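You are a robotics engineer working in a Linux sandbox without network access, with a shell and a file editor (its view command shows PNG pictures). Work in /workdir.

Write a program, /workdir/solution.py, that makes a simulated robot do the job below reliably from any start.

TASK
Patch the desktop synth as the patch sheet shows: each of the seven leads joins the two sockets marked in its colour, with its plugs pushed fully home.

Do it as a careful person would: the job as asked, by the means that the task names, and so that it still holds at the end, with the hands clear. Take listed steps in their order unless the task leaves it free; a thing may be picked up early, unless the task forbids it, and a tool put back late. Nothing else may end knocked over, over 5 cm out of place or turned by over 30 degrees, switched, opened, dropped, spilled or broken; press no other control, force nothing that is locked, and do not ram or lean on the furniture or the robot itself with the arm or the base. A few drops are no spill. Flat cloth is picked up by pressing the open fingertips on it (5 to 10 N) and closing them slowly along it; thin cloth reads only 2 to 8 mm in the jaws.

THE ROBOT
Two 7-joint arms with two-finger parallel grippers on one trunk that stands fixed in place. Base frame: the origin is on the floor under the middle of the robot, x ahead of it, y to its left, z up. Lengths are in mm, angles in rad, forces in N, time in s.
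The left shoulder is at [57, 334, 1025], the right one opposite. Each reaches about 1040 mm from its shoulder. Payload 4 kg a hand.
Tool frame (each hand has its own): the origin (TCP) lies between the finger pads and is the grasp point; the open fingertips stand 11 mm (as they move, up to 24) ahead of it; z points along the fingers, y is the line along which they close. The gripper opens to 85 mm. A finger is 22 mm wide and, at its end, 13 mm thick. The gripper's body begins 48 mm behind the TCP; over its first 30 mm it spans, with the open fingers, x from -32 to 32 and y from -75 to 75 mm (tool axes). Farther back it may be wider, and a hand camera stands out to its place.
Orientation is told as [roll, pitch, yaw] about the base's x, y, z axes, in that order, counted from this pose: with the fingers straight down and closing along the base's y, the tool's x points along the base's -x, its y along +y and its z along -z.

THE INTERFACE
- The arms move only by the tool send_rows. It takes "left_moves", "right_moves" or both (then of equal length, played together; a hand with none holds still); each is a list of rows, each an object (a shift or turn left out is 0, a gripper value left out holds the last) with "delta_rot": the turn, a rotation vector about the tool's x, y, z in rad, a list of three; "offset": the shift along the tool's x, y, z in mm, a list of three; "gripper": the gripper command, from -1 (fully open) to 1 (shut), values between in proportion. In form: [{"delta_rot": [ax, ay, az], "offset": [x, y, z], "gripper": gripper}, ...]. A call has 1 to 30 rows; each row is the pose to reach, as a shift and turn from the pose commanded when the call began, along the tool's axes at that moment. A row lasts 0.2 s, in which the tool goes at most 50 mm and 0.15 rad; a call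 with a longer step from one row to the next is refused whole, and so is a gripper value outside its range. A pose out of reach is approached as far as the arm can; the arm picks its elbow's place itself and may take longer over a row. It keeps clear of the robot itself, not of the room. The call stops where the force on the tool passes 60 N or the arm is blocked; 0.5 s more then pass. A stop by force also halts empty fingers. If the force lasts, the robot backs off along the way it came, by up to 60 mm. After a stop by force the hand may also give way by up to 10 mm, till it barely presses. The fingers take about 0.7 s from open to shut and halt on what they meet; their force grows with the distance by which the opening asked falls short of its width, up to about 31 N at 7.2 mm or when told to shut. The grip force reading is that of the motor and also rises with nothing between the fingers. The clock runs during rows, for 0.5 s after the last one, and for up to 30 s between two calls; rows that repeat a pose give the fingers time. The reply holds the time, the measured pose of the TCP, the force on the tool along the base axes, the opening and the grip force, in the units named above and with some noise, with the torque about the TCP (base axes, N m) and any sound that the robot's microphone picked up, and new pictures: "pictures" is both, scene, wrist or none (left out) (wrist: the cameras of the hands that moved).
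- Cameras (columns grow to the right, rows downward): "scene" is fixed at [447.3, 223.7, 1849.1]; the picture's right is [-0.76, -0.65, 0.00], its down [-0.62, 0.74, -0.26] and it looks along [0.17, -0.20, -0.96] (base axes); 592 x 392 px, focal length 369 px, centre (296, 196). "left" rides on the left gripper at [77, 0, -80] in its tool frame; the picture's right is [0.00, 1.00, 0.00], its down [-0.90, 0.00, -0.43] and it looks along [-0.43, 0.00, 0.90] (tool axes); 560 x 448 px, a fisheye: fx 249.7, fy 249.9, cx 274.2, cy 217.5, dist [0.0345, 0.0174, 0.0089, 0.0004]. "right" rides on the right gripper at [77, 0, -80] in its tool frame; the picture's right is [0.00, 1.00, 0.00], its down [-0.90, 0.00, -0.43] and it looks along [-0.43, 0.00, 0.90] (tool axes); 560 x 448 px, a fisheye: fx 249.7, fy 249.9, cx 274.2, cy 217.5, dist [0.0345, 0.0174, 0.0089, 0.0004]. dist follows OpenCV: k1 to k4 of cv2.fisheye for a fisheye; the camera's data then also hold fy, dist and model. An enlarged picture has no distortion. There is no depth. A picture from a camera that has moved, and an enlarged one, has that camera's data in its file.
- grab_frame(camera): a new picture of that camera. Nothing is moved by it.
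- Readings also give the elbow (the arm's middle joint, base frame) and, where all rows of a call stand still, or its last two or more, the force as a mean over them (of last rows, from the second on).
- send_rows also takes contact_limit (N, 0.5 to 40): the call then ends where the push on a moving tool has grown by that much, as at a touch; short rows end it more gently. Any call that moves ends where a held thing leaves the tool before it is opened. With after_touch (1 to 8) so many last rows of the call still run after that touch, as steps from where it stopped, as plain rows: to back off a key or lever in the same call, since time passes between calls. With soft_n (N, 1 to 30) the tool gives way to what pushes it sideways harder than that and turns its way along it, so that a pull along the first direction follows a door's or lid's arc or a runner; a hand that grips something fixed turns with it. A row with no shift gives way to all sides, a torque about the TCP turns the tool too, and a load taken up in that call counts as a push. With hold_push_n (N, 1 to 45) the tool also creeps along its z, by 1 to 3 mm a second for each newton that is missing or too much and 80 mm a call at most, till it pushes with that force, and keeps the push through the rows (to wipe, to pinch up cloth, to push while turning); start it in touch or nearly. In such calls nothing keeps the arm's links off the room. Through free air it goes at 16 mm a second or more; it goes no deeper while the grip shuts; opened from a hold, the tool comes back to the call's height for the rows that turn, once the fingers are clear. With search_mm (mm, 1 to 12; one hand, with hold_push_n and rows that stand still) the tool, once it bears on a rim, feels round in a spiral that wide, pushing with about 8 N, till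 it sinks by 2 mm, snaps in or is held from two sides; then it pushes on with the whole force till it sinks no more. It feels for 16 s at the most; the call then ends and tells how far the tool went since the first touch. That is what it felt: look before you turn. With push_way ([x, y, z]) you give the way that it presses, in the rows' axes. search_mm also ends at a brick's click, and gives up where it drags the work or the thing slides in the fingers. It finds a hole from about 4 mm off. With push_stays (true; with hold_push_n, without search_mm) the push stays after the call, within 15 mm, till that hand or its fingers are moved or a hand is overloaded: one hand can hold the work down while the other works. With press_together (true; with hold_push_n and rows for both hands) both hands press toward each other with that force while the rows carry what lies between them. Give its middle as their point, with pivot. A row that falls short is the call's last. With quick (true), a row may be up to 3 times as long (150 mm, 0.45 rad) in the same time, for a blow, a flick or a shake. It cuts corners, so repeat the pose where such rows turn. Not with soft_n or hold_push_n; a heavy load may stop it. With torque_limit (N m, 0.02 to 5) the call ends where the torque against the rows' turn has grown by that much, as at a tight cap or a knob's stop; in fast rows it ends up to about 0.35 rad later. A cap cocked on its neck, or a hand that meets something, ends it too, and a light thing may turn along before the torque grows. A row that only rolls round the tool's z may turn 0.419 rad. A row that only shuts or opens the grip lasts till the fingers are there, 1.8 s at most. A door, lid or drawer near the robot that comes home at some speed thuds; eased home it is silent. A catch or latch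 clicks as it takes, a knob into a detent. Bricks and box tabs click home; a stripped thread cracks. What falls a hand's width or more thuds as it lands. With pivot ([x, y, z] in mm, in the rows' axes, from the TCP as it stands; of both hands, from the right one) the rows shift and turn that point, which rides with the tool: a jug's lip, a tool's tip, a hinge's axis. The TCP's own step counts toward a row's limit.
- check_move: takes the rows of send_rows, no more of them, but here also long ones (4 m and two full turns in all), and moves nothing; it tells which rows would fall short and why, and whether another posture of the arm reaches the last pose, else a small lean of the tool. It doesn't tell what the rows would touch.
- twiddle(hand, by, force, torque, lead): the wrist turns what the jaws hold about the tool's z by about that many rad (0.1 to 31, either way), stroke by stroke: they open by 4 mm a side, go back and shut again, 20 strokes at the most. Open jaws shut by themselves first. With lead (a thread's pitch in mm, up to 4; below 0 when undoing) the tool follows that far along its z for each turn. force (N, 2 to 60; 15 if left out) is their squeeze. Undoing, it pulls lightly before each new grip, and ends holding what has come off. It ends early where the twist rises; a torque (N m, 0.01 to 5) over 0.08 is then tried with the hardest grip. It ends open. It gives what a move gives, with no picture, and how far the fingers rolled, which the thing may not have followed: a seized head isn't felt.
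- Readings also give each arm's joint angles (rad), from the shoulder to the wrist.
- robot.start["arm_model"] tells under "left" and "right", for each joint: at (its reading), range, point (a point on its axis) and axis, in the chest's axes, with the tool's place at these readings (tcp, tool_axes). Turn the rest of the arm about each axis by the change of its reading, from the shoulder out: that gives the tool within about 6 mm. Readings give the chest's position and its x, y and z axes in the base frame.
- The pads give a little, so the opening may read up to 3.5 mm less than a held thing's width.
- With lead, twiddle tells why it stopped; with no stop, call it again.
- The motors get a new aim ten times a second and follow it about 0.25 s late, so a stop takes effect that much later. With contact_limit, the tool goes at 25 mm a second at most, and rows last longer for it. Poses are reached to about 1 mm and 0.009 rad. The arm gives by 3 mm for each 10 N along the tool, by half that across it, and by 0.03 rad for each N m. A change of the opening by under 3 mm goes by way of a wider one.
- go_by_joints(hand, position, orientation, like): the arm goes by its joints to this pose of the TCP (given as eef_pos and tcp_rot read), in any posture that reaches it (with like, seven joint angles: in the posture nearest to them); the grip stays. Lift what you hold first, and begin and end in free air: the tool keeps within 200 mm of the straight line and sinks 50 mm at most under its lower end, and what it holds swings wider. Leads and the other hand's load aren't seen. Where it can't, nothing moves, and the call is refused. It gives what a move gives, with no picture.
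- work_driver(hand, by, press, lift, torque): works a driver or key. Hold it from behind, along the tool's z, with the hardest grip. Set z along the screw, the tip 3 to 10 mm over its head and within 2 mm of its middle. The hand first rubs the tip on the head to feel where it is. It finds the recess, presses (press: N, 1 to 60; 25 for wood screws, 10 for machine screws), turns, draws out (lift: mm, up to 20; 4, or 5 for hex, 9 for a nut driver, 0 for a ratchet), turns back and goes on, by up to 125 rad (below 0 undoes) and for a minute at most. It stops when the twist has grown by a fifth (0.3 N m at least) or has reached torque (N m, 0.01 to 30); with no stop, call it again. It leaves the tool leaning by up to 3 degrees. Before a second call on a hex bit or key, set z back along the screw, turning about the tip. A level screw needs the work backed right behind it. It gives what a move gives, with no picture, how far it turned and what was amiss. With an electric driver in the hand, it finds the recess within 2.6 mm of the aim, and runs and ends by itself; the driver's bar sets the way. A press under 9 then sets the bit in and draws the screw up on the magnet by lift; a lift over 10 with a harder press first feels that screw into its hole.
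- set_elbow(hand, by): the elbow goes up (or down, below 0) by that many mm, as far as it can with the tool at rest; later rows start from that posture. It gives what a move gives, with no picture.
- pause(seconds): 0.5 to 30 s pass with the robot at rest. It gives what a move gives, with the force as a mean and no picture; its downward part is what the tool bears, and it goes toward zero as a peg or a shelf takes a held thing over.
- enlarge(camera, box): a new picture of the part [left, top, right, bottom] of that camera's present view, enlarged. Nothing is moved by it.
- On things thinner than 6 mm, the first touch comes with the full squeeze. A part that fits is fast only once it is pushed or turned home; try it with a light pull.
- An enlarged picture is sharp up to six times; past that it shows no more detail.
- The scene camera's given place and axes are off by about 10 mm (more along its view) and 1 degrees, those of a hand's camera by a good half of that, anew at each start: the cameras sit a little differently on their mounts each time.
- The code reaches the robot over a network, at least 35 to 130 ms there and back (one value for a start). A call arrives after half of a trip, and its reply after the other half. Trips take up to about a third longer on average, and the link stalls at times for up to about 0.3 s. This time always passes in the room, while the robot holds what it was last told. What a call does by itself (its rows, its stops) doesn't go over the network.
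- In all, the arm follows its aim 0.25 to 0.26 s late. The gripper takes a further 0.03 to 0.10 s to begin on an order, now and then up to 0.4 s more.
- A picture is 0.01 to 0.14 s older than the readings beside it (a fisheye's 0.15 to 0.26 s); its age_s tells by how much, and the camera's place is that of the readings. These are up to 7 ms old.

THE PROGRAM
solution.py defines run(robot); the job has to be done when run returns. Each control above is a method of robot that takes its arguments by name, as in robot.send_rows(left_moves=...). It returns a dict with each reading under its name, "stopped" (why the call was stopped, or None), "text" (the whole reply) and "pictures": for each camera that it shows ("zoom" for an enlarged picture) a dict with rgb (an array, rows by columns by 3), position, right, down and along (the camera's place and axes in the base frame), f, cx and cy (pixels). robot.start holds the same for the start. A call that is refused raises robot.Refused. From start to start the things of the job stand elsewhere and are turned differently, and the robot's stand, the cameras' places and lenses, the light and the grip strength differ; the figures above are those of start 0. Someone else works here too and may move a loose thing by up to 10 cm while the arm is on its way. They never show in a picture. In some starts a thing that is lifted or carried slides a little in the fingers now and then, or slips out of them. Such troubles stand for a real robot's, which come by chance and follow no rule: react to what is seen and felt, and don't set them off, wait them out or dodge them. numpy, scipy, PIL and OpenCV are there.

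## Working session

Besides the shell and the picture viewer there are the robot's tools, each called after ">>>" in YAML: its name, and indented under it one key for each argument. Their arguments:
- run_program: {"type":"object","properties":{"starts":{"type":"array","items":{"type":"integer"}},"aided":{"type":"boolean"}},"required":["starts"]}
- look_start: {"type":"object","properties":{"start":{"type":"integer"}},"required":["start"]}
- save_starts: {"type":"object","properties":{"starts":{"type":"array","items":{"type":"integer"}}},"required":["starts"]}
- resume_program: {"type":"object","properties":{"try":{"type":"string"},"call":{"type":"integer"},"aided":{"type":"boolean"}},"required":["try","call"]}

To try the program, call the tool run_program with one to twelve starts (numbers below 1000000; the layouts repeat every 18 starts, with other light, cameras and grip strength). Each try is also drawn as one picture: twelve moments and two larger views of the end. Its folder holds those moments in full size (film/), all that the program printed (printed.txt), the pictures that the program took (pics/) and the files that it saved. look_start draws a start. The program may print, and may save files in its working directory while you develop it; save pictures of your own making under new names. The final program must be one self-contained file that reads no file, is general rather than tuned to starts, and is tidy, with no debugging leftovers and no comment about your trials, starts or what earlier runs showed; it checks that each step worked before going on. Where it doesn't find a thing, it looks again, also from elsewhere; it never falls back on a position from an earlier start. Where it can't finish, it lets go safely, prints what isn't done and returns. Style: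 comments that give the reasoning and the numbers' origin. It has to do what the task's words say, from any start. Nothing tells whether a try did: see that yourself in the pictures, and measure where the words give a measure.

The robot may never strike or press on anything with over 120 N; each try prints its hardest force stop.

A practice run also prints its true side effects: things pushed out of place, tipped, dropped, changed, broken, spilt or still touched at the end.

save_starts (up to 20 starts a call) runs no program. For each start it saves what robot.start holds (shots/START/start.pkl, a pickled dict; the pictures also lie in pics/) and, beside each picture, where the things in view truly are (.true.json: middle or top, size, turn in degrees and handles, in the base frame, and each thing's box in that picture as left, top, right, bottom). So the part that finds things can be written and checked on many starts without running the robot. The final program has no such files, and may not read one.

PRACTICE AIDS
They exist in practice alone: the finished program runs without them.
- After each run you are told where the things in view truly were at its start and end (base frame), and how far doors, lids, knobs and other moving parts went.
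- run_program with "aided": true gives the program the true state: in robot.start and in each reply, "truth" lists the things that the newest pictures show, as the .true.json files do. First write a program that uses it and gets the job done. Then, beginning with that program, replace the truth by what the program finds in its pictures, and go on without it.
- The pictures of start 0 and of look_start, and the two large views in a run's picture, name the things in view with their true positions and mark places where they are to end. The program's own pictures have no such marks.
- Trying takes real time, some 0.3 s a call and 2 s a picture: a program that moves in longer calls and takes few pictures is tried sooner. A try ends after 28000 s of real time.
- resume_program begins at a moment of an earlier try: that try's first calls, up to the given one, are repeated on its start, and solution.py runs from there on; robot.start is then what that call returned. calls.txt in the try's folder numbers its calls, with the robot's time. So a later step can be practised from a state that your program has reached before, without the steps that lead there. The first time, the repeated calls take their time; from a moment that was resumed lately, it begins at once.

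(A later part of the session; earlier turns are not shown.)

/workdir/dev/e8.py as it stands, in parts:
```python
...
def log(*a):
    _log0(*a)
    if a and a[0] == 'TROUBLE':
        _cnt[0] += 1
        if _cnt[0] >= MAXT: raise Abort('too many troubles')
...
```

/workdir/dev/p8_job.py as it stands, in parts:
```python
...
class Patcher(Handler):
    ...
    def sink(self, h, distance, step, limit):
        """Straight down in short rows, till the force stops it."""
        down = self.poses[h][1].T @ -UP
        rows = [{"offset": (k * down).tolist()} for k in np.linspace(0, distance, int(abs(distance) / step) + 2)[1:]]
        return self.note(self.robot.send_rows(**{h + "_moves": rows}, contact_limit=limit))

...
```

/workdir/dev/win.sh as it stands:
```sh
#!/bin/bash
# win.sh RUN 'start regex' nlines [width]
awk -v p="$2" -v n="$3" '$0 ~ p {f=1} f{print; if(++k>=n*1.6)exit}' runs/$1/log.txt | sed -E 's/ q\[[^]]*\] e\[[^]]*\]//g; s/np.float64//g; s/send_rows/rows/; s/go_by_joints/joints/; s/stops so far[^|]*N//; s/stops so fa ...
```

View /workdir/runs/021_start247/film.png

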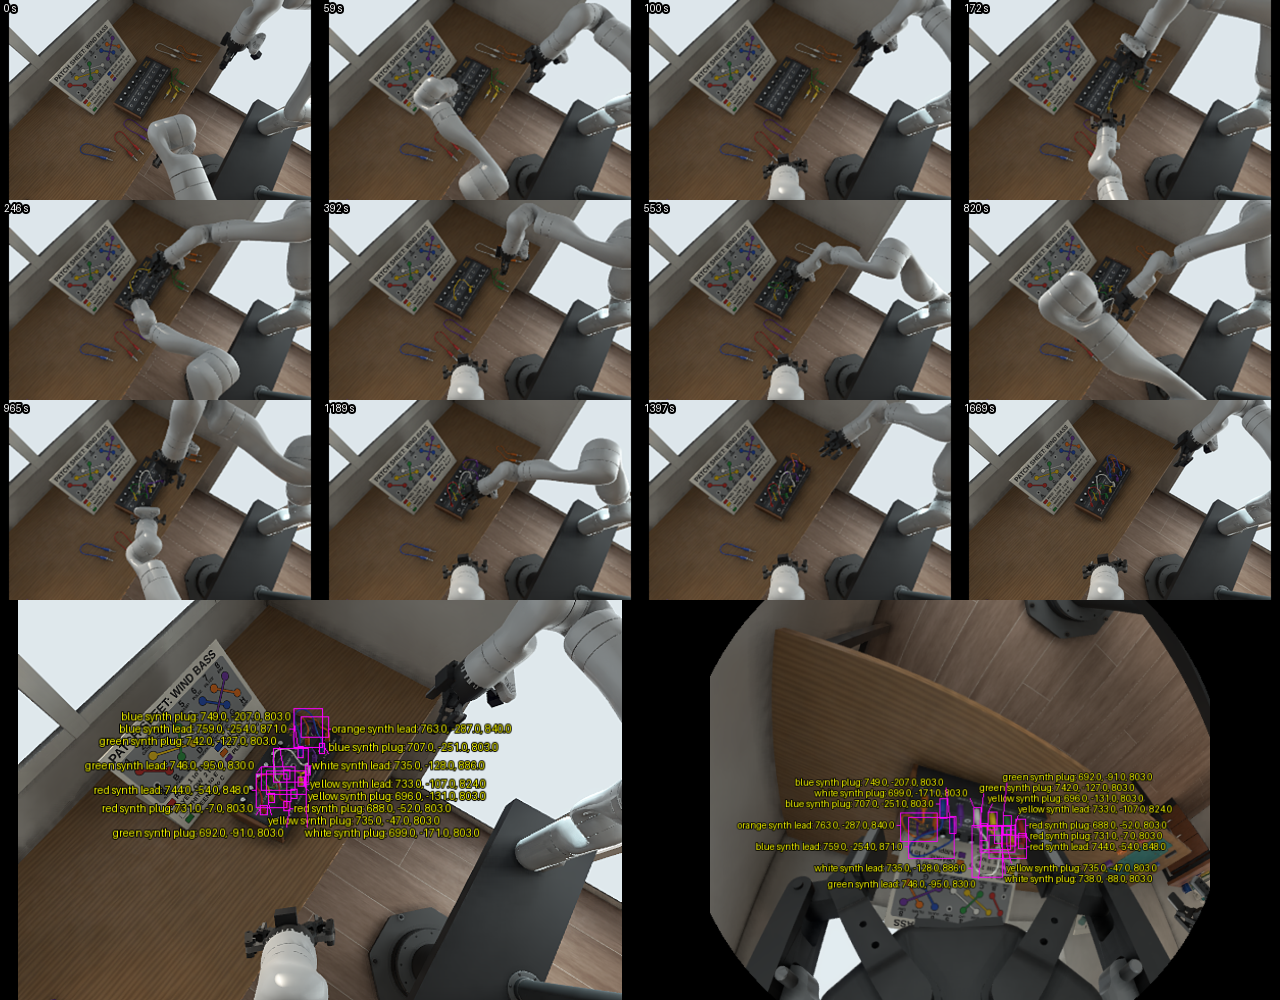

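```bash
cd /workdir; cat > dev/t35.py <<'EOF'
"""push steps of chosen plugs"""
import sys,re
for arg in sys.argv[1:]:
    run,col=arg.split(':'); L=[l.replace('np.float64','').rstrip() for l in open(f'/workdir/runs/{run}/log.txt')]
    for i,l in enumerate(L):
        if l.startswith('  pushed') and l.split()[2]==col:
            j=i
            while not L[j].startswith('  entered') and not (j<i and L[j].startswith('  pushed')): j-=1
            print('==',run,l)
            out=[]
            for x in L[j+1:i+8]:
                m=re.search(r'\| [lr] \[([-\d.]+), ([-\d.]+), ([-\d.]+)\] F\[([-\d.]+), ([-\d.]+), ([-\d.]+)\] w([\d.]+)',x)
                if m: out.append('%s/%s,%s,%s w%s%s'%(m.group(3),m.group(4),m.group(5),m.group(6),m.group(7),' SNAP' if 'snap' in x else ''))
                elif x.startswith('  pushed'): out.append('||')
            print('   ',' ; '.join(out[-12:]))
EOF
python dev/t35.py 021_start229:white 021_start237:blue 021_start242:red 021_start244:blue 020_start207:red 020_start219:white 021_start255:blue 021_start248:red
```

```text
== 021_start229   pushed left white 0.2 [0.5, 1.0, 25.2] snap True pitch 40 heading -37
    837.0/0.3,1.2,20.1 w14.2 SNAP ; 836.5/-0.2,-0.5,20.9 w14.2 ; 835.8/-1.9,0.8,23.0 w14.2 ; 835.7/0.5,1.0,25.2 w14.2 ; || ; 835.7/2.7,-1.4,20.2 w14.2 ; 837.2/-0.1,-0.4,3.9 w24.3 ; 830.9/-0.2,-0.1,13.3 w24.3 ; 831.8/1.1,-1.2,1.7 w24.3 ; 951.7/0.4,-0.4,-0.4 w24.3 ; 1059.8/-0.2,-0.4,0.3 w24.3 ; 947.3/0.0,0.9,-0.2 w13.8
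== 021_start229   pushed right white 0 [-1.8, 0.0, 15.8] snap True pitch 38 heading 44
    847.2/-1.4,0.2,10.8 w13.8 ; 842.9/0.7,0.7,9.9 w13.8 ; 838.8/2.4,1.4,10.2 w13.8 ; 836.8/-2.2,-0.9,15.4 w13.8 SNAP ; 836.7/-1.8,0.0,15.8 w13.8 ; || ; 836.6/5.4,2.6,7.1 w13.8 ; 836.5/0.3,-0.2,-0.3 w24.0 ; 865.9/-0.3,-0.2,-0.5 w24.0 ; 960.3/-0.7,0.3,-0.9 w24.0 ; 959.9/-0.4,0.4,0.2 w84.7 ; 1001.4/-0.5,-0.4,0.0 w84.7
== 021_start237   pushed left blue 0.4 [-1.3, 0.6, 20.5] snap True pitch 38 heading -44
    842.4/-0.6,-1.2,13.4 w13.6 ; 841.3/-0.3,0.1,16.3 w13.6 ; 838.1/-0.6,0.2,16.0 w13.6 ; 836.0/-1.7,-0.3,18.1 w13.6 SNAP ; 835.8/-1.3,0.6,20.5 w13.6 ; || ; 835.8/1.5,-0.2,16.4 w13.6 ; 836.9/2.6,-0.4,3.0 w23.1 ; 854.6/0.1,0.0,-1.8 w23.8 ; 962.9/0.6,-0.9,0.9 w23.8 ; 1060.5/-0.1,-0.2,-0.5 w23.8 ; 943.8/0.7,0.1,0.1 w13.7
== 021_start237   pushed right blue 0.7 [0.4, 1.1, 26.0] snap False pitch 38 heading 38
    843.0/-1.5,0.2,17.5 w13.7 ; 838.8/1.2,0.7,15.7 w13.7 ; 837.8/-2.4,0.3,21.6 w13.7 ; 836.0/-1.1,0.5,22.6 w13.7 ; 834.6/0.4,1.1,26.0 w13.7 ; || ; 834.1/3.4,-0.6,19.6 w13.7 SNAP ; 834.8/-0.4,1.0,2.5 w23.0 ; 855.9/0.1,-0.2,0.0 w23.7 ; 959.1/-0.7,0.0,0.0 w23.7 ; 959.2/-0.8,-0.1,0.2 w85.0 ; 999.8/-0.4,-0.8,-0.2 w85.0
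== 021_start242   pushed right red 0 [-2.4, -1.1, 32.9] snap True pitch 38 heading 38
    833.9/0.5,0.5,23.8 w14.0 ; 832.4/1.2,0.7,27.4 w14.0 SNAP ; 831.9/-1.3,-0.6,29.6 w14.0 ; 831.8/-2.4,-1.1,32.9 w14.0 ; || ; 831.8/2.0,0.9,25.3 w14.0 ; 835.3/1.9,2.3,4.2 w23.7 ; 828.0/4.0,1.6,17.8 w24.5 ; 833.7/2.0,0.5,2.4 w23.7 ; 834.1/1.7,1.8,1.6 w23.7 ; 952.1/-0.1,-0.3,0.9 w23.7 ; 1060.4/-0.7,-1.2,-0.5 w23.7
== 021_start242   pushed left red 0.2 [-1.9, 1.4, 17.9] snap True pitch 38 heading -42
    839.8/-0.1,-0.9,10.6 w13.9 ; 836.1/1.6,-0.9,10.6 w13.9 ; 833.8/0.0,0.6,14.5 w13.9 SNAP ; 833.8/-1.9,1.4,17.9 w13.9 ; || ; 833.8/3.4,-1.8,9.0 w13.9 ; 833.5/0.6,0.2,0.4 w23.6 ; 860.6/0.4,0.3,-0.8 w23.6 ; 957.9/0.1,0.1,0.3 w23.6 ; 1059.6/0.1,-1.3,1.1 w23.6 ; 1060.3/0.1,-0.3,0.1 w85.4 ; 998.9/0.1,-0.1,0.5 w85.4
== 021_start244   pushed left blue 0 [-0.6, 0.5, 13.2] snap True pitch 38 heading -43
    847.4/-1.5,0.4,11.1 w14.2 ; 842.8/-0.8,-0.2,9.2 w14.2 ; 839.3/1.8,-2.0,9.5 w14.2 ; 836.9/-2.8,0.9,12.3 w14.2 SNAP ; 836.8/-0.6,0.5,13.2 w14.2 ; || ; 836.8/1.6,-1.8,9.0 w14.2 ; 836.5/-0.2,-0.3,-0.1 w23.8 ; 862.3/0.4,0.0,0.7 w23.8 ; 961.1/0.1,-0.2,-0.3 w23.8 ; 1060.7/0.5,0.6,-0.4 w23.8 ; 944.8/-0.8,0.3,0.1 w13.7
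== 021_start244   pushed right blue 2.9 [-2.5, -1.2, 22.0] snap True pitch 38 heading 39
    849.4/0.1,0.2,16.8 w13.7 ; 843.3/1.6,1.6,13.2 w13.7 ; 842.1/-0.3,0.6,16.2 w13.7 ; 838.4/-1.1,0.1,17.2 w13.7 SNAP ; 838.2/-2.5,-1.2,22.0 w13.7 ; || ; 838.1/3.7,2.0,11.0 w13.7 ; 840.1/-2.2,2.1,4.0 w23.2 ; 837.3/-3.1,1.0,8.6 w23.2 ; 866.4/-0.6,0.3,0.4 w23.7 ; 963.8/-0.1,1.1,0.0 w23.7 ; 964.3/-0.1,0.0,-0.2 w85.1
== 020_start207   pushed right red 0 [-1.7, -0.3, 23.5] snap True pitch 38 heading 38
    839.6/0.1,1.6,17.5 w14.1 ; 837.3/-0.2,0.2,21.3 w14.1 ; 833.1/0.5,1.0,19.5 w14.1 SNAP ; 832.8/-1.7,-0.3,23.5 w14.1 ; || ; 832.7/0.2,1.3,16.2 w14.1 ; 834.7/-0.4,3.2,4.6 w23.0 ; 831.0/1.1,4.0,12.1 w23.0 ; 857.5/-0.4,0.8,0.1 w23.6 ; 956.2/0.1,-1.5,-0.2 w23.6 ; 1059.9/-0.9,-0.2,-0.1 w23.6 ; 943.5/-0.6,0.5,0.3 w13.6
== 020_start207   pushed left red 0 [0.2, 0.9, 12.3] snap True pitch 38 heading -39
    844.9/-1.2,0.9,10.6 w13.6 ; 839.7/0.7,-0.6,9.1 w13.6 ; 835.2/-0.8,-0.6,9.3 w13.6 SNAP ; 834.7/-1.2,0.8,11.8 w13.6 ; 834.7/0.2,0.9,12.3 w13.6 ; || ; 834.7/0.4,1.0,8.1 w13.6 ; 834.4/-0.8,-0.2,0.1 w23.9 ; 865.2/0.0,-0.2,0.2 w23.9 ; 959.0/1.1,0.2,0.3 w23.9 ; 1060.1/0.4,0.3,0.7 w23.9 ; 1059.9/0.0,0.2,-0.3 w85.3
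== 020_start219   pushed left white 0.4 [0.5, 0.1, 23.0] snap True pitch 40 heading -41
    839.8/-0.5,0.4,18.2 w13.9 ; 835.9/-0.5,-0.3,19.8 w13.9 ; 834.6/-0.2,0.8,22.3 w13.9 SNAP ; 834.2/0.5,0.1,23.0 w13.9 ; || ; 834.2/1.0,-0.5,18.4 w13.9 ; 836.3/0.8,0.8,3.5 w22.7 ; 831.4/-0.6,-0.8,13.2 w23.4 ; 832.9/3.3,-2.5,2.5 w23.4 ; 952.2/-0.6,0.4,-0.1 w23.8 ; 1059.8/-0.7,-0.3,0.0 w23.8 ; 943.6/-0.6,-1.0,-0.1 w14.1
== 020_start219   pushed right white 0 [-0.9, -0.9, 13.3] snap True pitch 38 heading 44
    844.2/-2.4,-1.1,11.2 w14.1 ; 839.2/0.3,0.2,8.5 w14.1 ; 835.7/0.8,0.2,8.6 w14.1 SNAP ; 834.2/-0.7,0.3,10.3 w14.1 ; 834.2/-0.9,-0.9,13.3 w14.1 ; || ; 834.2/2.0,1.1,7.9 w14.1 ; 834.0/-0.1,-0.8,0.0 w23.8 ; 863.0/-0.3,0.1,0.3 w23.8 ; 959.7/0.1,0.1,-1.0 w23.8 ; 959.5/0.5,-0.2,0.2 w85.2 ; 1000.7/-0.4,0.4,-0.1 w85.2
== 021_start255   pushed left blue 0.9 [-2.2, 1.4, 24.4] snap True pitch 38 heading -44
    836.6/-2.4,0.0,16.9 w14.0 ; 835.0/-1.2,1.4,19.4 w14.0 SNAP ; 834.5/0.3,-0.7,20.0 w14.0 ; 833.8/-1.5,1.7,22.3 w14.0 ; 833.8/-2.2,1.4,24.4 w14.0 ; || ; 833.7/2.4,-1.1,17.8 w14.0 ; 835.8/1.0,-0.4,2.3 w23.8 ; 837.8/2.3,-1.7,2.0 w23.8 ; 959.6/0.7,0.3,0.4 w23.8 ; 1060.0/0.7,0.2,0.7 w23.8 ; 944.5/-0.8,-1.0,-0.9 w14.0
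== 021_start255   pushed right blue 0 [-0.8, 0.9, 21.8] snap True pitch 38 heading 38
    842.9/-0.1,-0.6,16.4 w14.0 ; 838.0/0.4,0.8,15.5 w14.0 ; 836.0/-0.5,0.2,18.6 w14.0 ; 832.7/1.1,0.8,18.6 w14.0 SNAP ; 832.3/-0.8,0.9,21.8 w14.0 ; || ; 832.3/2.3,1.0,13.1 w14.0 ; 833.3/1.0,-0.5,2.4 w23.8 ; 857.0/-0.2,-0.8,-0.9 w23.8 ; 960.0/0.5,0.9,-1.3 w23.8 ; 960.1/-0.3,0.3,0.5 w85.4 ; 999.7/0.3,-0.8,-0.1 w85.4
== 021_start248   pushed right red 0 [-0.4, 0.0, 23.4] snap True pitch 38 heading 38
    841.6/0.6,0.5,17.6 w13.5 ; 837.0/0.5,0.8,17.1 w14.0 ; 834.7/0.3,1.1,20.9 w13.4 SNAP ; 834.6/-0.4,0.0,23.4 w13.4 ; || ; 834.7/1.8,-0.7,17.6 w13.4 ; 836.7/0.8,1.5,3.6 w23.4 ; 833.7/1.6,2.0,12.0 w23.4 ; 859.2/-0.3,-0.8,0.4 w23.4 ; 959.7/0.1,0.5,-0.5 w23.4 ; 1059.6/0.2,0.6,0.0 w23.4 ; 946.2/-0.3,-0.8,0.4 w14.1
== 021_start248   pushed left red 0 [-1.4, -0.9, 13.2] snap True pitch 38 heading -42
    838.9/-1.7,0.6,7.6 w14.1 ; 835.5/0.0,-0.6,8.0 w14.1 ; 831.5/-0.2,0.1,9.9 w14.1 SNAP ; 831.5/-1.4,-0.9,13.2 w14.1 ; || ; 831.5/0.9,0.0,5.9 w14.1 ; 831.3/0.3,-0.4,-0.4 w24.3 ; 863.4/0.1,0.0,-0.3 w24.3 ; 957.1/0.0,0.9,0.1 w24.3 ; 1060.1/0.2,0.1,-0.6 w24.3 ; 1059.6/-0.1,0.5,-0.3 w85.1 ; 1000.2/0.4,0.1,-0.2 w85.1
```

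```bash
cd /workdir; cat dev/t27.py; python dev/t27.py $(cd runs; ls -d 019_* 016_*) | cut -c1-200 | head -70
```

```text
import pickle,sys
for r in sys.argv[1:]:
    calls=pickle.load(open(f'runs/{r}/calls.pkl','rb'))
    last={}
    print(r)
    for n,name,kw,rep in calls:
        if 'truth' not in rep: continue
        for t in rep['truth']:
            if 'plug' in t['name'] and 798<t['centre'][2]<812 and abs(t.get('tilt',90))<12:
                key=(t['name'].split()[0],round(t['centre'][0]/23),round(t['centre'][1]/20))
                v=(round(t['centre'][2],1),t.get('tilt'))
                k0=[k for k in last if k[0]==key[0] and abs(k[1]-key[1])<=1 and abs(k[2]-key[2])<=1]
                key=k0[0] if k0 else key
                last.setdefault(key,[])
                if not last[key] or last[key][-1][1]!=v: last[key].append((n,v))
    for k,v in last.items(): print('  ',k,' '.join(f'#{n}:{z}/{t}' for n,(z,t) in v))
016_start128
   ('yellow', 29, 1) #92:809.0/0 #93:806.0/0 #94:803.0/0 #253:803.0/1 #257:803.0/0
   ('yellow', 31, 5) #110:808.0/1 #111:804.0/1 #112:803.0/1 #169:803.0/0 #193:803.0/1 #196:803.0/2 #201:803.0/1
   ('white', 29, -1) #176:808.0/0 #177:804.0/0 #178:803.0/0 #340:803.0/1 #349:803.0/0
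   ('white', 31, 3) #195:810.0/2 #196:808.0/1 #197:806.0/2 #198:805.0/2 #199:803.0/1 #249:803.0/0
   ('green', 31, 1) #254:809.0/1 #255:806.0/1 #256:804.0/0 #257:803.0/1 #263:803.0/0
   ('green', 29, 3) #279:808.0/1 #280:803.0/1 #282:803.0/0 #420:803.0/1 #428:803.0/2 #433:803.0/1 #526:803.0/0
   ('red', 29, 5) #429:808.0/1 #430:804.0/1 #434:804.0/0 #451:804.0/1 #508:804.0/0
   ('red', 31, 7) #446:809.0/1 #447:804.0/1 #448:803.0/1 #516:803.0/0
   ('blue', 31, -3) #594:811.0/1 #595:808.0/1 #596:804.0/1 #597:803.0/1 #598:803.0/0 #599:803.0/1 #614:803.0/0
   ('blue', 29, -5) #616:811.0/1 #617:808.0/1 #618:804.0/1 #620:804.0/2 #621:804.0/1
016_start131
   ('yellow', 29, 1) #90:808.0/1 #91:803.0/1 #165:803.0/0 #249:803.0/1 #268:803.0/0
   ('yellow', 32, 5) #110:810.0/1 #111:806.0/1 #112:803.0/1 #180:803.0/0 #184:803.0/1 #253:803.0/0
   ('white', 29, -1) #170:808.0/1 #171:803.0/1 #178:803.0/0 #254:803.0/1 #263:803.0/0 #395:803.0/1 #416:803.0/0
   ('white', 32, 3) #187:810.0/0 #188:809.0/0 #189:806.0/0 #190:804.0/1 #191:804.0/0 #192:804.0/1 #249:804.0/0
   ('green', 31, 1) #249:806.0/1 #250:804.0/1 #251:803.0/1 #268:803.0/0
   ('green', 30, 3) #265:810.0/1 #266:805.0/1 #267:803.0/1 #329:803.0/0 #469:803.0/1 #475:803.0/2 #482:803.0/1 #556:803.0/0
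   ('blue', 31, -3) #321:809.0/1 #322:806.0/1 #323:803.0/1 #326:803.0/0 #570:803.0/1 #580:803.0/0
   ('blue', 29, -5) #340:811.0/2 #341:806.0/2 #342:803.0/1 #411:803.0/0 #412:803.0/1 #422:803.0/0 #566:803.0/1 #570:803.0/2 #573:803.0/1
   ('red', 30, 5) #476:809.0/0 #477:807.0/0 #478:805.0/0 #479:804.0/1 #488:804.0/0
   ('red', 32, 7) #495:809.0/1 #496:805.0/1 #497:803.0/1 #572:803.0/0
016_start142
   ('yellow', 30, 4) #93:809.0/0 #94:805.0/0 #95:803.0/0 #175:803.0/1 #181:803.0/0
   ('yellow', 32, 8) #113:808.0/0 #114:804.0/1 #115:803.0/0 #185:803.0/1 #194:803.0/0 #346:803.0/1 #357:803.0/2 #358:803.0/1 #414:803.0/0
   ('green', 32, 4) #171:808.0/1 #172:805.0/1 #173:803.0/0
   ('green', 30, 6) #188:809.0/1 #189:806.0/1 #190:803.0/1 #339:803.0/0 #349:803.0/1 #354:803.0/2 #357:803.0/1
   ('white', 30, 2) #327:809.0/1 #328:807.0/1 #329:805.0/1 #330:803.0/1 #340:803.0/0
   ('white', 32, 6) #351:810.0/1 #352:807.0/1 #353:805.0/1 #354:803.0/1 #357:803.0/0
   ('red', 30, 8) #409:810.0/1 #410:807.0/1 #411:804.0/1 #412:803.0/1 #420:803.0/0
   ('red', 32, 10) #426:808.0/1 #427:804.0/1 #428:803.0/1 #494:803.0/0
   ('blue', 32, 0) #602:808.0/1 #603:805.0/1 #604:803.0/1 #606:803.0/0
   ('blue', 30, -2) #627:811.0/1 #628:809.0/1 #629:805.0/1 #630:804.0/1 #632:804.0/2 #633:804.0/1
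016_start183
   ('yellow', 30, -2) #95:810.0/1 #96:805.0/1 #97:803.0/1 #108:803.0/0 #188:803.0/1 #189:803.0/0 #193:803.0/1 #200:803.0/2 #203:803.0/1 #540:803.0/0
   ('yellow', 32, 2) #120:807.0/1 #121:804.0/1 #122:803.0/1 #124:803.0/0
   ('green', 30, 0) #176:808.0/1 #177:803.0/1 #179:803.0/0 #180:803.0/1 #183:803.0/0 #199:803.0/1 #437:803.0/0 #519:803.0/1
   ('green', 32, -2) #197:810.0/1 #198:807.0/1 #199:805.0/1 #200:803.0/1 #461:803.0/0
   ('red', 30, 2) #528:809.0/0 #529:806.0/0 #530:803.0/1 #531:803.0/0 #532:803.0/1 #540:803.0/0
   ('red', 32, 4) #547:808.0/0 #548:804.0/0 #549:803.0/0
   ('blue', 32, -6) #687:809.0/1 #688:806.0/1 #689:804.0/2 #691:804.0/1 #708:804.0/0
   ('blue', 30, -8) #706:810.0/1 #707:808.0/1 #708:804.0/1
016_start186
   ('yellow', 29, 3) #98:807.0/0 #99:805.0/0 #100:803.0/1 #102:803.0/0 #253:803.0/1 #256:803.0/2 #259:803.0/1
   ('yellow', 31, 7) #117:809.0/1 #118:805.0/1 #119:803.0/1 #121:803.0/0 #193:803.0/1 #197:803.0/2 #200:803.0/1 #271:803.0/0
   ('white', 29, 1) #176:808.0/1 #177:805.0/1 #178:803.0/1 #179:803.0/0 #260:803.0/1 #265:803.0/0 #334:803.0/1 #351:803.0/0
   ('white', 31, 5) #194:810.0/1 #195:808.0/1 #196:806.0/1 #197:804.0/2 #198:803.0/2 #199:804.0/1 #200:805.0/1 #251:805.0/0
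   ('green', 31, 3) #253:811.0/1 #254:808.0/1 #255:806.0/1 #256:804.0/1 #257:803.0/1 #276:803.0/0
   ('green', 29, 5) #275:811.0/1 #276:808.0/1 #277:805.0/1 #278:803.0/1 #349:803.0/0 #409:803.0/1 #416:803.0/2 #418:803.0/1 #506:803.0/0
   ('red', 29, 7) #416:807.0/1 #417:803.0/1 #420:803.0/0
   ('red', 31, 9) #432:808.0/1 #433:804.0/1 #434:803.0/1 #513:803.0/0
   ('blue', 31, -1) #614:811.0/1 #615:809.0/1 #616:806.0/1 #617:803.0/1 #619:803.0/0 #620:803.0/1 #626:803.0/0
   ('blue', 29, -3) #634:810.0/1 #635:808.0/1 #637:808.0/2 #638:808.0/1 #644:807.0/1 #645:806.0/1 #646:804.0/0 #647:804.0/1 #648:804.0/2 #649:804.0/1
016_start190
   ('yellow', 30, -1) #98:808.0/1 #99:804.0/1 #100:803.0/1 #171:803.0/0 #185:803.0/1 #198:803.0/0 #253:803.0/1 #356:803.0/0 #580:803.0/1 #584:803.0/0
   ('yellow', 32, 3) #116:807.0/1 #117:803.0/1 #181:803.0/0 #247:803.0/1 #254:803.0/2 #258:803.0/1
   ('green', 30, 1) #172:810.0/1 #173:807.0/1 #174:803.0/1 #245:803.0/0 #258:803.0/1 #271:803.0/0 #575:803.0/1
   ('green', 32, -1) #192:809.0/0 #193:806.0/1 #194:804.0/0 #195:803.0/0 #196:803.0/1 #258:803.0/0
   ('white', 32, 1) #252:811.0/1 #253:809.0/1 #254:806.0/1 #255:804.0/2 #256:805.0/1 #274:805.0/0
   ('white', 30, -3) #273:808.0/0 #274:804.0/0 #275:803.0/0 #499:803.0/1 #509:803.0/0
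   ('blue', 32, -5) #414:808.0/2 #415:803.0/1 #422:803.0/0
   ('blue', 30, -7) #431:809.0/1 #432:806.0/1 #433:803.0/1 #442:803.0/0 #513:803.0/1 #521:803.0/0
   ('red', 30, 3) #575:807.0/1 #576:805.0/1 #577:803.0/0
   ('red', 32, 5) #592:808.0/1 #593:803.0/1 #595:803.0/0 #596:803.0/1
016_start191
   ('yellow', 29, 1) #89:809.0/1 #90:806.0/2 #91:803.0/1 #169:803.0/0 #252:803.0/1 #258:803.0/0 #259:803.0/1 #328:803.0/0
   ('yellow', 31, 5) #107:809.0/1 #108:806.0/1 #109:803.0/1 #166:803.0/0 #194:803.0/1 #264:803.0/0
   ('white', 29, -1) #172:809.0/1 #173:805.0/1 #174:803.0/1 #177:803.0/0 #338:803.0/1 #343:803.0/0 #404:803.0/1 #492:803.0/0
   ('white', 31, 3) #194:809.0/1 #195:805.0/1 #196:803.0/1 #258:803.0/0
   ('green', 31, 1) #258:811.0/1 #259:807.0/1 #260:803.0/1 #267:803.0/0
```

```bash
cd /workdir; python dev/t27.py $(cd runs; ls -d 019_*) | awk '/^019/{r=$0;next} {n=split($0,a," "); split(a[n],b,":"); split(b[2],c,"/"); if(c[1]!="803.0")print r,$0; else {seen=0; up=0; for(i=4;i<=n;i++){split(a[i],b,":"); split(b[2],c,"/"); if(c[1]=="803.0")seen=1; else if(seen)up=1}; if(up)print r,"UP",$0}}' | cut -c1-220; dev/win.sh 021_start240 'LEAD green' 200 190 | grep -B14 -A8 "^TROUBLE"
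```

```text
019_start180    ('yellow', 30, -2) #89:809.0/1 #90:806.0/1 #91:803.0/1 #100:803.0/0 #478:803.0/1 #479:803.0/0 #484:803.0/1 #491:803.0/0 #493:803.0/1 #510:803.0/0 #511:803.0/1 #522:804.0/1 #529:804.0/0 #530:804.0/1 #548:8
019_start180    ('yellow', 32, 2) #111:808.0/1 #112:805.0/0 #113:803.0/0 #222:803.0/1 #297:803.0/0 #482:803.0/2 #483:803.0/0 #487:803.0/2 #488:803.0/1 #491:803.0/2 #492:803.0/1 #496:803.0/2 #497:803.0/1 #498:804.0/2 #499
019_start180 UP    ('green', 30, 0) #466:808.0/1 #467:805.0/1 #468:803.0/1 #478:803.0/0 #643:803.0/1 #647:803.0/0 #648:803.0/1 #652:803.0/0 #926:808.0/1 #927:805.0/1 #928:803.0/1 #930:803.0/0
019_start187 UP    ('red', 30, 8) #328:809.0/1 #329:805.0/1 #330:803.0/1 #338:803.0/0 #384:809.0/1 #385:805.0/1 #386:803.0/1 #399:803.0/0 #478:803.0/1 #485:803.0/2 #486:803.0/1 #488:803.0/2 #494:803.0/1 #886:803.0/0
019_start187    ('green', 29, 6) #485:810.0/2 #486:808.0/1 #487:806.0/1 #488:804.0/2 #491:804.0/1 #887:804.0/0
019_start192 UP    ('yellow', 29, 1) #94:807.0/1 #95:803.0/1 #97:803.0/0 #262:808.0/1 #263:803.0/1 #276:803.0/0 #422:803.0/1 #439:803.0/0
019_start192 UP    ('yellow', 32, 5) #185:806.0/1 #186:803.0/1 #189:803.0/0 #279:807.0/1 #280:803.0/1 #331:803.0/0 #348:803.0/1 #351:803.0/0 #355:803.0/1 #358:803.0/2 #360:803.0/1 #361:803.0/2 #362:803.0/1 #428:803.0/0
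019_start192    ('white', 32, 3) #354:809.0/1 #355:807.0/1 #356:805.0/1 #357:804.0/2 #358:804.0/1 #412:804.0/0
019_start195 UP    ('red', 29, 8) #606:809.0/1 #607:805.0/1 #608:803.0/1 #664:810.0/1 #665:808.0/1 #666:806.0/0 #667:805.0/1 #668:803.0/1 #676:803.0/0
019_start197 UP    ('red', 29, 0) #525:810.0/1 #526:806.0/1 #527:804.0/1 #529:803.0/1 #586:810.0/1 #587:807.0/1 #588:806.0/1 #589:803.0/1 #666:803.0/0
#293 rows  | r [697, 55, 837] F[-0.5, 1.8, 1.9] w14
#294 rows  | r [697, 55, 837] F[-2.5, 1.8, 6.4] w14
#295 rows  | r [697, 55, 837] F[-4.0, -0.4, 11] w14
#296 rows  | r [697, 55, 836] F[-2.8, -1.6, 14] w14
#297 rows  | r [697, 55, 836] F[-2.5, -0.6, 18] w14
#298 rows  | r [697, 55, 836] F[-2.0, 0.8, 19] w14
#299 rows  | r [697, 55, 836] F[-1.9, -0.6, 23] w14
#300 rows  | r [697, 55, 835] F[-1.2, -1.5, 28] w14
#301 rows  | r [697, 55, 835] F[-3.1, -2.1, 31] w14
  pushed right green 1.3 [-3.1, -2.1, 31] snap False pitch 38 heading 47
#302 rows  | r [697, 55, 835] F[2.1, 2.4, 24] w14
#303 rows  | r [697, 55, 837] F[0.9, 0.5, 1.8] w24
  standing green 0.76 [1.0, 1.0, 4.6] [([-0.7, 1.0, 2.3], 0.63), ([-0.8, 1.0, 7.6], 0.39)] 
#305 rows L12 | r [695, 57, 834] F[1.2, -0.1, 5.8] w24 STOP1r
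TROUBLE green STOP1r
#307 rows L7 | r [680, 42, 866] F[0.1, -0.1, -0.2] w24
#308 rows L5 | r [640, -4.8, 960] F[-0.1, -0.4, 0.1] w24
#309 joints  | r [480, -247, 1060] F[0.4, -0.3, 0.0] w24
#310 rows L5 | l [654, 108, 944] F[0.3, -0.4, -0.6] w13
  in hand left [17, -0.0, 36] 38 -> [([0.344, -0.066, 0.552], 0.79), ([1.2, -1.6, 0.5], 0.93)] 
#312 rows L8 | l [654, 110, 869] F[0.0, 0.5, -0.8] w13
#313 rows  | l [653, 109, 870] F[-0.5, 0.1, -1.1] w13
#314 rows L7 | l [653, 110, 853] F[0.6, 1.4, 4.1] w13
```

```bash
cd /workdir; show(){ awk -v a="#$2 " -v b="#$3 " 'index($0,a)==1{f=1} f{print} index($0,b)==1{exit}' runs/$1/log.txt | sed -E 's/ q\[[^]]*\] e\[[^]]*\]//g; s/np.float64//g; s/send_rows/rows/' | grep -v "   step" | cut -c1-170; }; show 019_start187 483 494; echo; show 019_start192 352 362; echo; python - <<'EOF'
import re,glob,numpy as np
F=[]
for f in glob.glob('/workdir/runs/02[01]_*/log.txt'):
    for l in open(f):
        if l.startswith('  pushed') and 'snap True' in l:
            m=re.search(r'\[.*, ([-\d.]+)\]',l); F.append(float(m.group(1)))
F=np.array(F); print(len(F),np.histogram(F,[0,12,15,18,20,22,24,26,28,30,40])[0])
EOF
```

```text
#483 rows t=965.4  | l [671.1, 122.2, 846.0] F[-2.4, 1.5, 15.8] w14.0
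#484 rows t=966.4  | l [670.7, 122.4, 844.8] F[-1.0, 0.9, 17.9] w14.0
#485 rows t=968.6  | l [670.6, 122.2, 841.2] F[-2.0, 1.5, 19.7] w14.0
#486 rows t=970.8  | l [670.1, 122.0, 839.4] F[-2.1, -0.2, 22.3] w14.0
#487 rows t=973.0  | l [669.8, 122.1, 837.3] F[-0.8, -0.4, 23.0] w14.0
#488 rows t=975.2  | l [669.7, 121.6, 835.2] F[-1.7, -0.7, 26.6] w14.0 heard: snap
#489 rows t=976.3  | l [669.5, 121.6, 835.0] F[0.4, -0.3, 27.7] w14.0
  pushed left green 1.5 [0.4, -0.3, 27.7] snap True pitch 38 heading -41
#490 rows t=977.5  | l [669.7, 121.6, 835.0] F[-0.7, -0.5, 22.9] w14.0
#491 rows t=979.7  | l [668.5, 118.3, 837.5] F[-0.9, -3.4, 4.6] w23.3
#492 rows t=980.9  | l [667.3, 117.2, 831.2] F[3.7, -5.2, 11.8] w23.6
#493 rows t=982.2 {'contact_limit': 7} | l [666.4, 118.1, 834.6] F[-0.2, -1.1, 3.4] w23.6 stopped in row 1 (left hand): the force on the tool changed by as much as was as
#494 rows t=988.7 {'contact_limit': 5} | l [603.3, 173.7, 953.8] F[0.2, 0.6, -0.3] w23.6

#352 rows t=687.7  | l [718.0, 64.0, 843.6] F[0.1, 0.3, 11.6] w14.2
#353 rows t=688.7  | l [718.5, 63.7, 842.2] F[-1.6, -0.1, 15.3] w14.2
#354 rows t=689.7  | l [718.4, 63.6, 838.4] F[0.5, 0.1, 14.1] w14.2
#355 rows t=690.7  | l [718.6, 63.9, 836.4] F[0.5, -0.1, 16.8] w14.2
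#356 rows t=692.9  | l [719.5, 63.9, 833.8] F[-0.5, -0.8, 20.6] w14.2
#357 rows t=695.0  | l [719.5, 63.6, 833.1] F[-1.9, 0.6, 25.8] w14.2 heard: snap
#358 rows t=696.0  | l [719.3, 63.7, 833.0] F[1.3, 0.3, 26.4] w14.2
  pushed left white 0.6 [1.3, 0.3, 26.4] snap True pitch 38 heading -37
#359 rows t=697.2  | l [719.4, 63.7, 832.9] F[0.7, 0.2, 20.3] w14.2
#360 rows t=699.1  | l [718.7, 62.0, 833.7] F[-0.3, -2.4, 2.2] w23.1
#361 rows t=700.5 {'contact_limit': 7} | l [714.5, 64.0, 835.0] F[2.1, -2.2, 0.8] w23.8 stopped in row 1 (left hand): the force on the tool changed by as much as was aske
#362 rows t=701.7 {'contact_limit': 5} | l [712.3, 65.4, 839.0] F[-0.2, -1.0, 2.5] w23.8 stopped in row 2 (left hand): the force on the tool changed by as much as was ask

329 [  6 113  91  39  31  19  12   7   8   3]
```

```bash
cd /workdir; for r in 021_start245 021_start250 021_start237 021_start240; do echo == $r; awk '/hanging|stereo|  moved|TROUBLE|LEAD|go_by_joints/{l=$0; if(l~/go_by_joints/)l="   joints"; a[n++]=l} /TROUBLE.*(still|away|disagree)/{for(i=n-10;i<n;i++)print a[i]; print ""}' runs/$r/log.txt | cut -c1-100; done
```

```text
== 021_start245
   joints
  hanging right [572.8, 26.8, 952.4] [-0.01, -0.025, -1.0] 0.87 1.35 
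  hanging right [572.8, 27.5, 952.0] [-0.008, -0.118, -0.993] 0.94 1.43 
  hanging right [575.8, 25.5, 953.6] [-0.024, -0.123, -0.992] 0.99 1.49 
  stereo 2.9 -0.56
  hanging right [584.9, 31.2, 956.3] [0.007, -0.142, -0.99] 0.87 1.35 
  hanging right [579.4, 34.3, 955.1] [-0.04, -0.111, -0.993] 0.88 1.33 
  hanging right [579.0, 27.8, 954.1] [-0.024, -0.132, -0.991] 0.89 1.39 
  hanging right [579.1, 25.5, 953.1] [-0.009, -0.134, -0.991] 0.84 1.34 
TROUBLE orange the dangling orange plug does not keep still t 1222.7

  hanging right [579.0, 27.8, 954.1] [-0.024, -0.132, -0.991] 0.89 1.39 
  hanging right [579.1, 25.5, 953.1] [-0.009, -0.134, -0.991] 0.84 1.34 
TROUBLE orange the dangling orange plug does not keep still t 1222.7
   joints
  hanging right [583.0, 57.4, 940.4] [0.043, -0.052, -0.998] 0.83 1.28 
  hanging right [569.0, 55.3, 949.2] [-0.022, -0.006, -1.0] 0.83 1.27 
  hanging right [575.1, 49.5, 946.8] [-0.0, -0.009, -1.0] 1.0 1.37 
  hanging right [571.0, 36.2, 945.2] [-0.016, -0.087, -0.996] 0.95 1.42 
  hanging right [572.4, 33.1, 944.5] [-0.01, -0.123, -0.992] 1.0 1.48 
TROUBLE orange the dangling orange plug does not keep still t 1249.2

== 021_start250
  hanging left [604.5, -13.1, 957.4] [-0.014, 0.159, -0.987] 0.87 1.33 
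  hanging left [602.2, -23.4, 955.1] [-0.025, 0.027, -0.999] 0.96 1.46 
  hanging left [602.1, -23.7, 954.7] [-0.02, 0.103, -0.994] 0.97 1.47 
  hanging left [601.3, -22.4, 955.4] [-0.011, 0.105, -0.994] 0.97 1.47 
  stereo 0.9 0.57
  hanging left [612.5, -29.5, 956.7] [0.012, 0.125, -0.992] 0.84 1.32 
  hanging left [606.9, -22.2, 955.2] [0.012, 0.131, -0.991] 0.87 1.32 
  hanging left [606.6, -26.5, 956.1] [-0.006, 0.118, -0.993] 0.87 1.36 
  hanging left [606.9, -23.8, 955.4] [0.007, 0.127, -0.992] 0.87 1.37 
TROUBLE blue the dangling blue plug does not keep still t 1206.2

  moved [33.1, -7.1, -10.8] bow -0.1
  hanging left [610.8, -60.8, 947.9] [-0.009, 0.098, -0.995] 0.89 1.39 
  hanging left [608.3, -54.0, 945.8] [-0.003, 0.107, -0.994] 0.97 1.47 
  hanging left [607.9, -51.8, 945.1] [0.002, 0.113, -0.994] 0.97 1.47 
  moved [24.0, -3.7, -6.9] bow -0.1
  hanging left [604.0, -48.2, 949.2] [-0.027, 0.095, -0.995] 0.84 1.2 
  hanging left [602.9, -36.8, 946.4] [-0.01, 0.106, -0.994] 0.87 1.37 
  hanging left [602.8, -37.6, 946.5] [-0.011, 0.101, -0.995] 0.87 1.37 
  moved [8.9, -3.4, -5.5] bow -0.1
TROUBLE blue the dangling blue plug moves away from the left hand t 1273.1

== 021_start237
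   joints
   joints
   joints
   joints
  hanging left [621.6, 4.9, 956.3] [0.087, -0.109, -0.99] 0.82 1.3 
  hanging left [621.6, 3.8, 955.2] [0.088, -0.097, -0.991] 0.89 1.37 
  hanging left [621.7, 0.1, 953.8] [0.087, -0.062, -0.994] 0.95 1.32 
  stereo -0.1 0.48
  hanging left [623.8, -4.8, 953.2] [0.085, -0.059, -0.995] 0.97 0.92 
TROUBLE white the dangling white plug does not keep still t 493.2

== 021_start240
  hanging left [563.1, -19.4, 958.3] [-0.059, 0.135, -0.989] 0.97 1.47 
  hanging left [570.4, -26.0, 958.1] [-0.026, 0.083, -0.996] 0.98 1.48 
  hanging left [570.4, -26.2, 957.9] [-0.024, 0.093, -0.995] 0.99 1.49 
  hanging left [570.7, -26.5, 958.4] [-0.023, 0.111, -0.994] 0.94 1.44 
  stereo -0.3 0.54
  hanging left [575.5, -21.5, 954.8] [0.017, 0.142, -0.99] 0.89 1.37 
  hanging left [575.5, -25.4, 956.1] [-0.0, 0.134, -0.991] 0.99 1.44 
  hanging left [574.6, -30.3, 957.1] [-0.018, 0.116, -0.993] 0.99 1.49 
  hanging left [574.7, -28.0, 956.6] [-0.012, 0.126, -0.992] 0.98 1.48 
TROUBLE yellow the dangling yellow plug does not keep still t 173.4

  hanging left [574.7, -28.0, 956.6] [-0.012, 0.126, -0.992] 0.98 1.48 
TROUBLE yellow the dangling yellow plug does not keep still t 173.4
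   joints
   joints
  hanging left [580.4, -45.8, 959.7] [0.028, -0.017, -0.999] 1.0 1.41 
  hanging left [580.5, -41.6, 958.3] [0.03, -0.028, -0.999] 0.97 1.35 
  hanging left [563.7, -26.8, 956.6] [0.028, -0.015, -1.0] 0.89 1.39 
  hanging left [568.9, -26.7, 956.3] [0.022, 0.04, -0.999] 0.93 1.43 
  hanging left [568.8, -26.6, 956.5] [0.024, 0.038, -0.999] 0.95 1.44 
TROUBLE yellow two pictures of the dangling yellow plug disagree t 204.1
```

```bash
cd /workdir; awk '/  rings|in hand|entered|TROUBLE|  moved|hanging|stereo|heading/{a[n++]=$0} /^TROUBLE/{for(i=n-(k++?14:26);i<n;i++)print a[i]; print ""}' runs/021_start247/log.txt | cut -c1-150
```

```text
   heading 22 0.1 0.1
  hanging left [574.0, -60.0, 1050.1] [-0.1, -0.188, -0.977] 0.87 1.34 
  hanging left [573.3, -61.1, 1051.2] [-0.115, -0.203, -0.972] 0.86 1.35 
  moved [7.4, -6.5, -1.5] bow 0.1
  hanging left [572.1, -50.9, 1054.0] [-0.102, -0.191, -0.976] 0.89 1.39 
  moved [-1.5, -1.4, 1.2] bow 0.1
  hanging right [595.9, 32.5, 980.0] [-0.098, -0.128, -0.987] 0.99 1.46 
  hanging right [595.8, 34.1, 979.0] [-0.099, -0.171, -0.98] 0.98 1.46 
  hanging right [594.9, 30.4, 983.5] [-0.109, -0.174, -0.979] 0.92 1.37 
  stereo -1.2 -0.55
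   heading 22 -0.2 0.0
  hanging right [595.8, 30.1, 982.7] [-0.108, -0.17, -0.98] 0.98 1.45 
  hanging right [594.8, 31.8, 983.0] [-0.106, -0.172, -0.979] 0.98 1.45 
  moved [-2.6, 1.0, 0.4] bow -0.2
  rings [[0.468, -1.32], [0.388, -1.41], [0.275, -1.481], [0.204, -1.439], [0.0, -1.7], [0.1, -1.7], [0.1, -1.6]] [0.0]
  in hand left [19.6, -0.0, 34.9] 45 -> [([0.268, 0.02, -1.14], 0.33), ([-3.5, 1.8, -0.8], 0.49)] 
  entered -1 0 [-0.6, -0.2, 30.6] [0.2, 0.6, 0.8]
  entered -4 0 [-2.0, 1.2, 30.6] [0.7, -0.9, 0.3]
  entered 2.5 0 [4.3, -2.7, 30.6] [-0.2, 0.1, 1.1]
  entered -7 0 [-5.2, 3.8, 30.5] [0.2, 0.5, 1.5]
  entered 5.5 0 [5.6, -2.6, 30.4] [0.0, 0.6, 1.7]
  entered -1 3 [0.4, 2.8, 30.4] [-0.2, 0.4, 0.6]
  entered -1 -3 [-1.4, -2.7, 30.2] [-0.2, -0.1, -0.3]
  entered -10 0 [-8.3, 5.0, 30.2] [-0.4, 0.0, 0.7]
  entered 8.5 0 [9.0, -6.6, 29.6] [-0.3, 0.9, 0.6]
TROUBLE yellow the yellow plug did not go into its socket t 265.6

  hanging right [594.1, 15.8, 948.7] [0.042, -0.186, -0.982] 0.91 1.33 
  hanging right [597.2, 24.2, 947.8] [0.017, -0.157, -0.987] 0.8 1.25 
  hanging right [596.2, 25.5, 948.3] [0.004, -0.149, -0.989] 0.77 1.21 
  hanging right [596.3, 25.7, 948.3] [0.004, -0.15, -0.989] 0.73 1.18 
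  moved [4.3, 0.3, -4.5] bow -0.12
  rings [[-0.792, -1.33], [-0.977, -1.486], [-1.223, -1.392]] [0.58, 0.249, 0.387, 0.414, 0.0]
  in hand left [20.0, -0.0, 31.0] 41 -> [([-1.396, -0.053, -0.308], 0.44), ([13.3, 0.7, -0.6], 0.36)] 
  entered -1 0 [0.2, -0.1, 29.7] [-0.7, -0.4, 1.0]
  entered -4 0 [-1.1, 2.5, 20.5] [2.7, -2.5, 4.8]
  pushed left white 2.7 [-2.5, 0.8, 25.4] snap False pitch 41 heading -37
  pushed left white 0 [-0.6, 1.7, 21.7] snap True pitch 41 heading -37
  rings [[0.394, 0.918], [0.412, 0.779], [0.483, 0.471], [-0.199, 1.029], [-0.313, 0.961], [-0.353, 0.687]] [0.771, 0.633, 0.907, 0.91, 0.0]
  in hand right [15.4, -0.0, 44.6] 38 -> [([0.6, -0.0, 1.9], 0.75), ([-1.3, 2.9, 1.3], 0.41)] 
TROUBLE white the white plug has slid in the right jaws t 747.8
```

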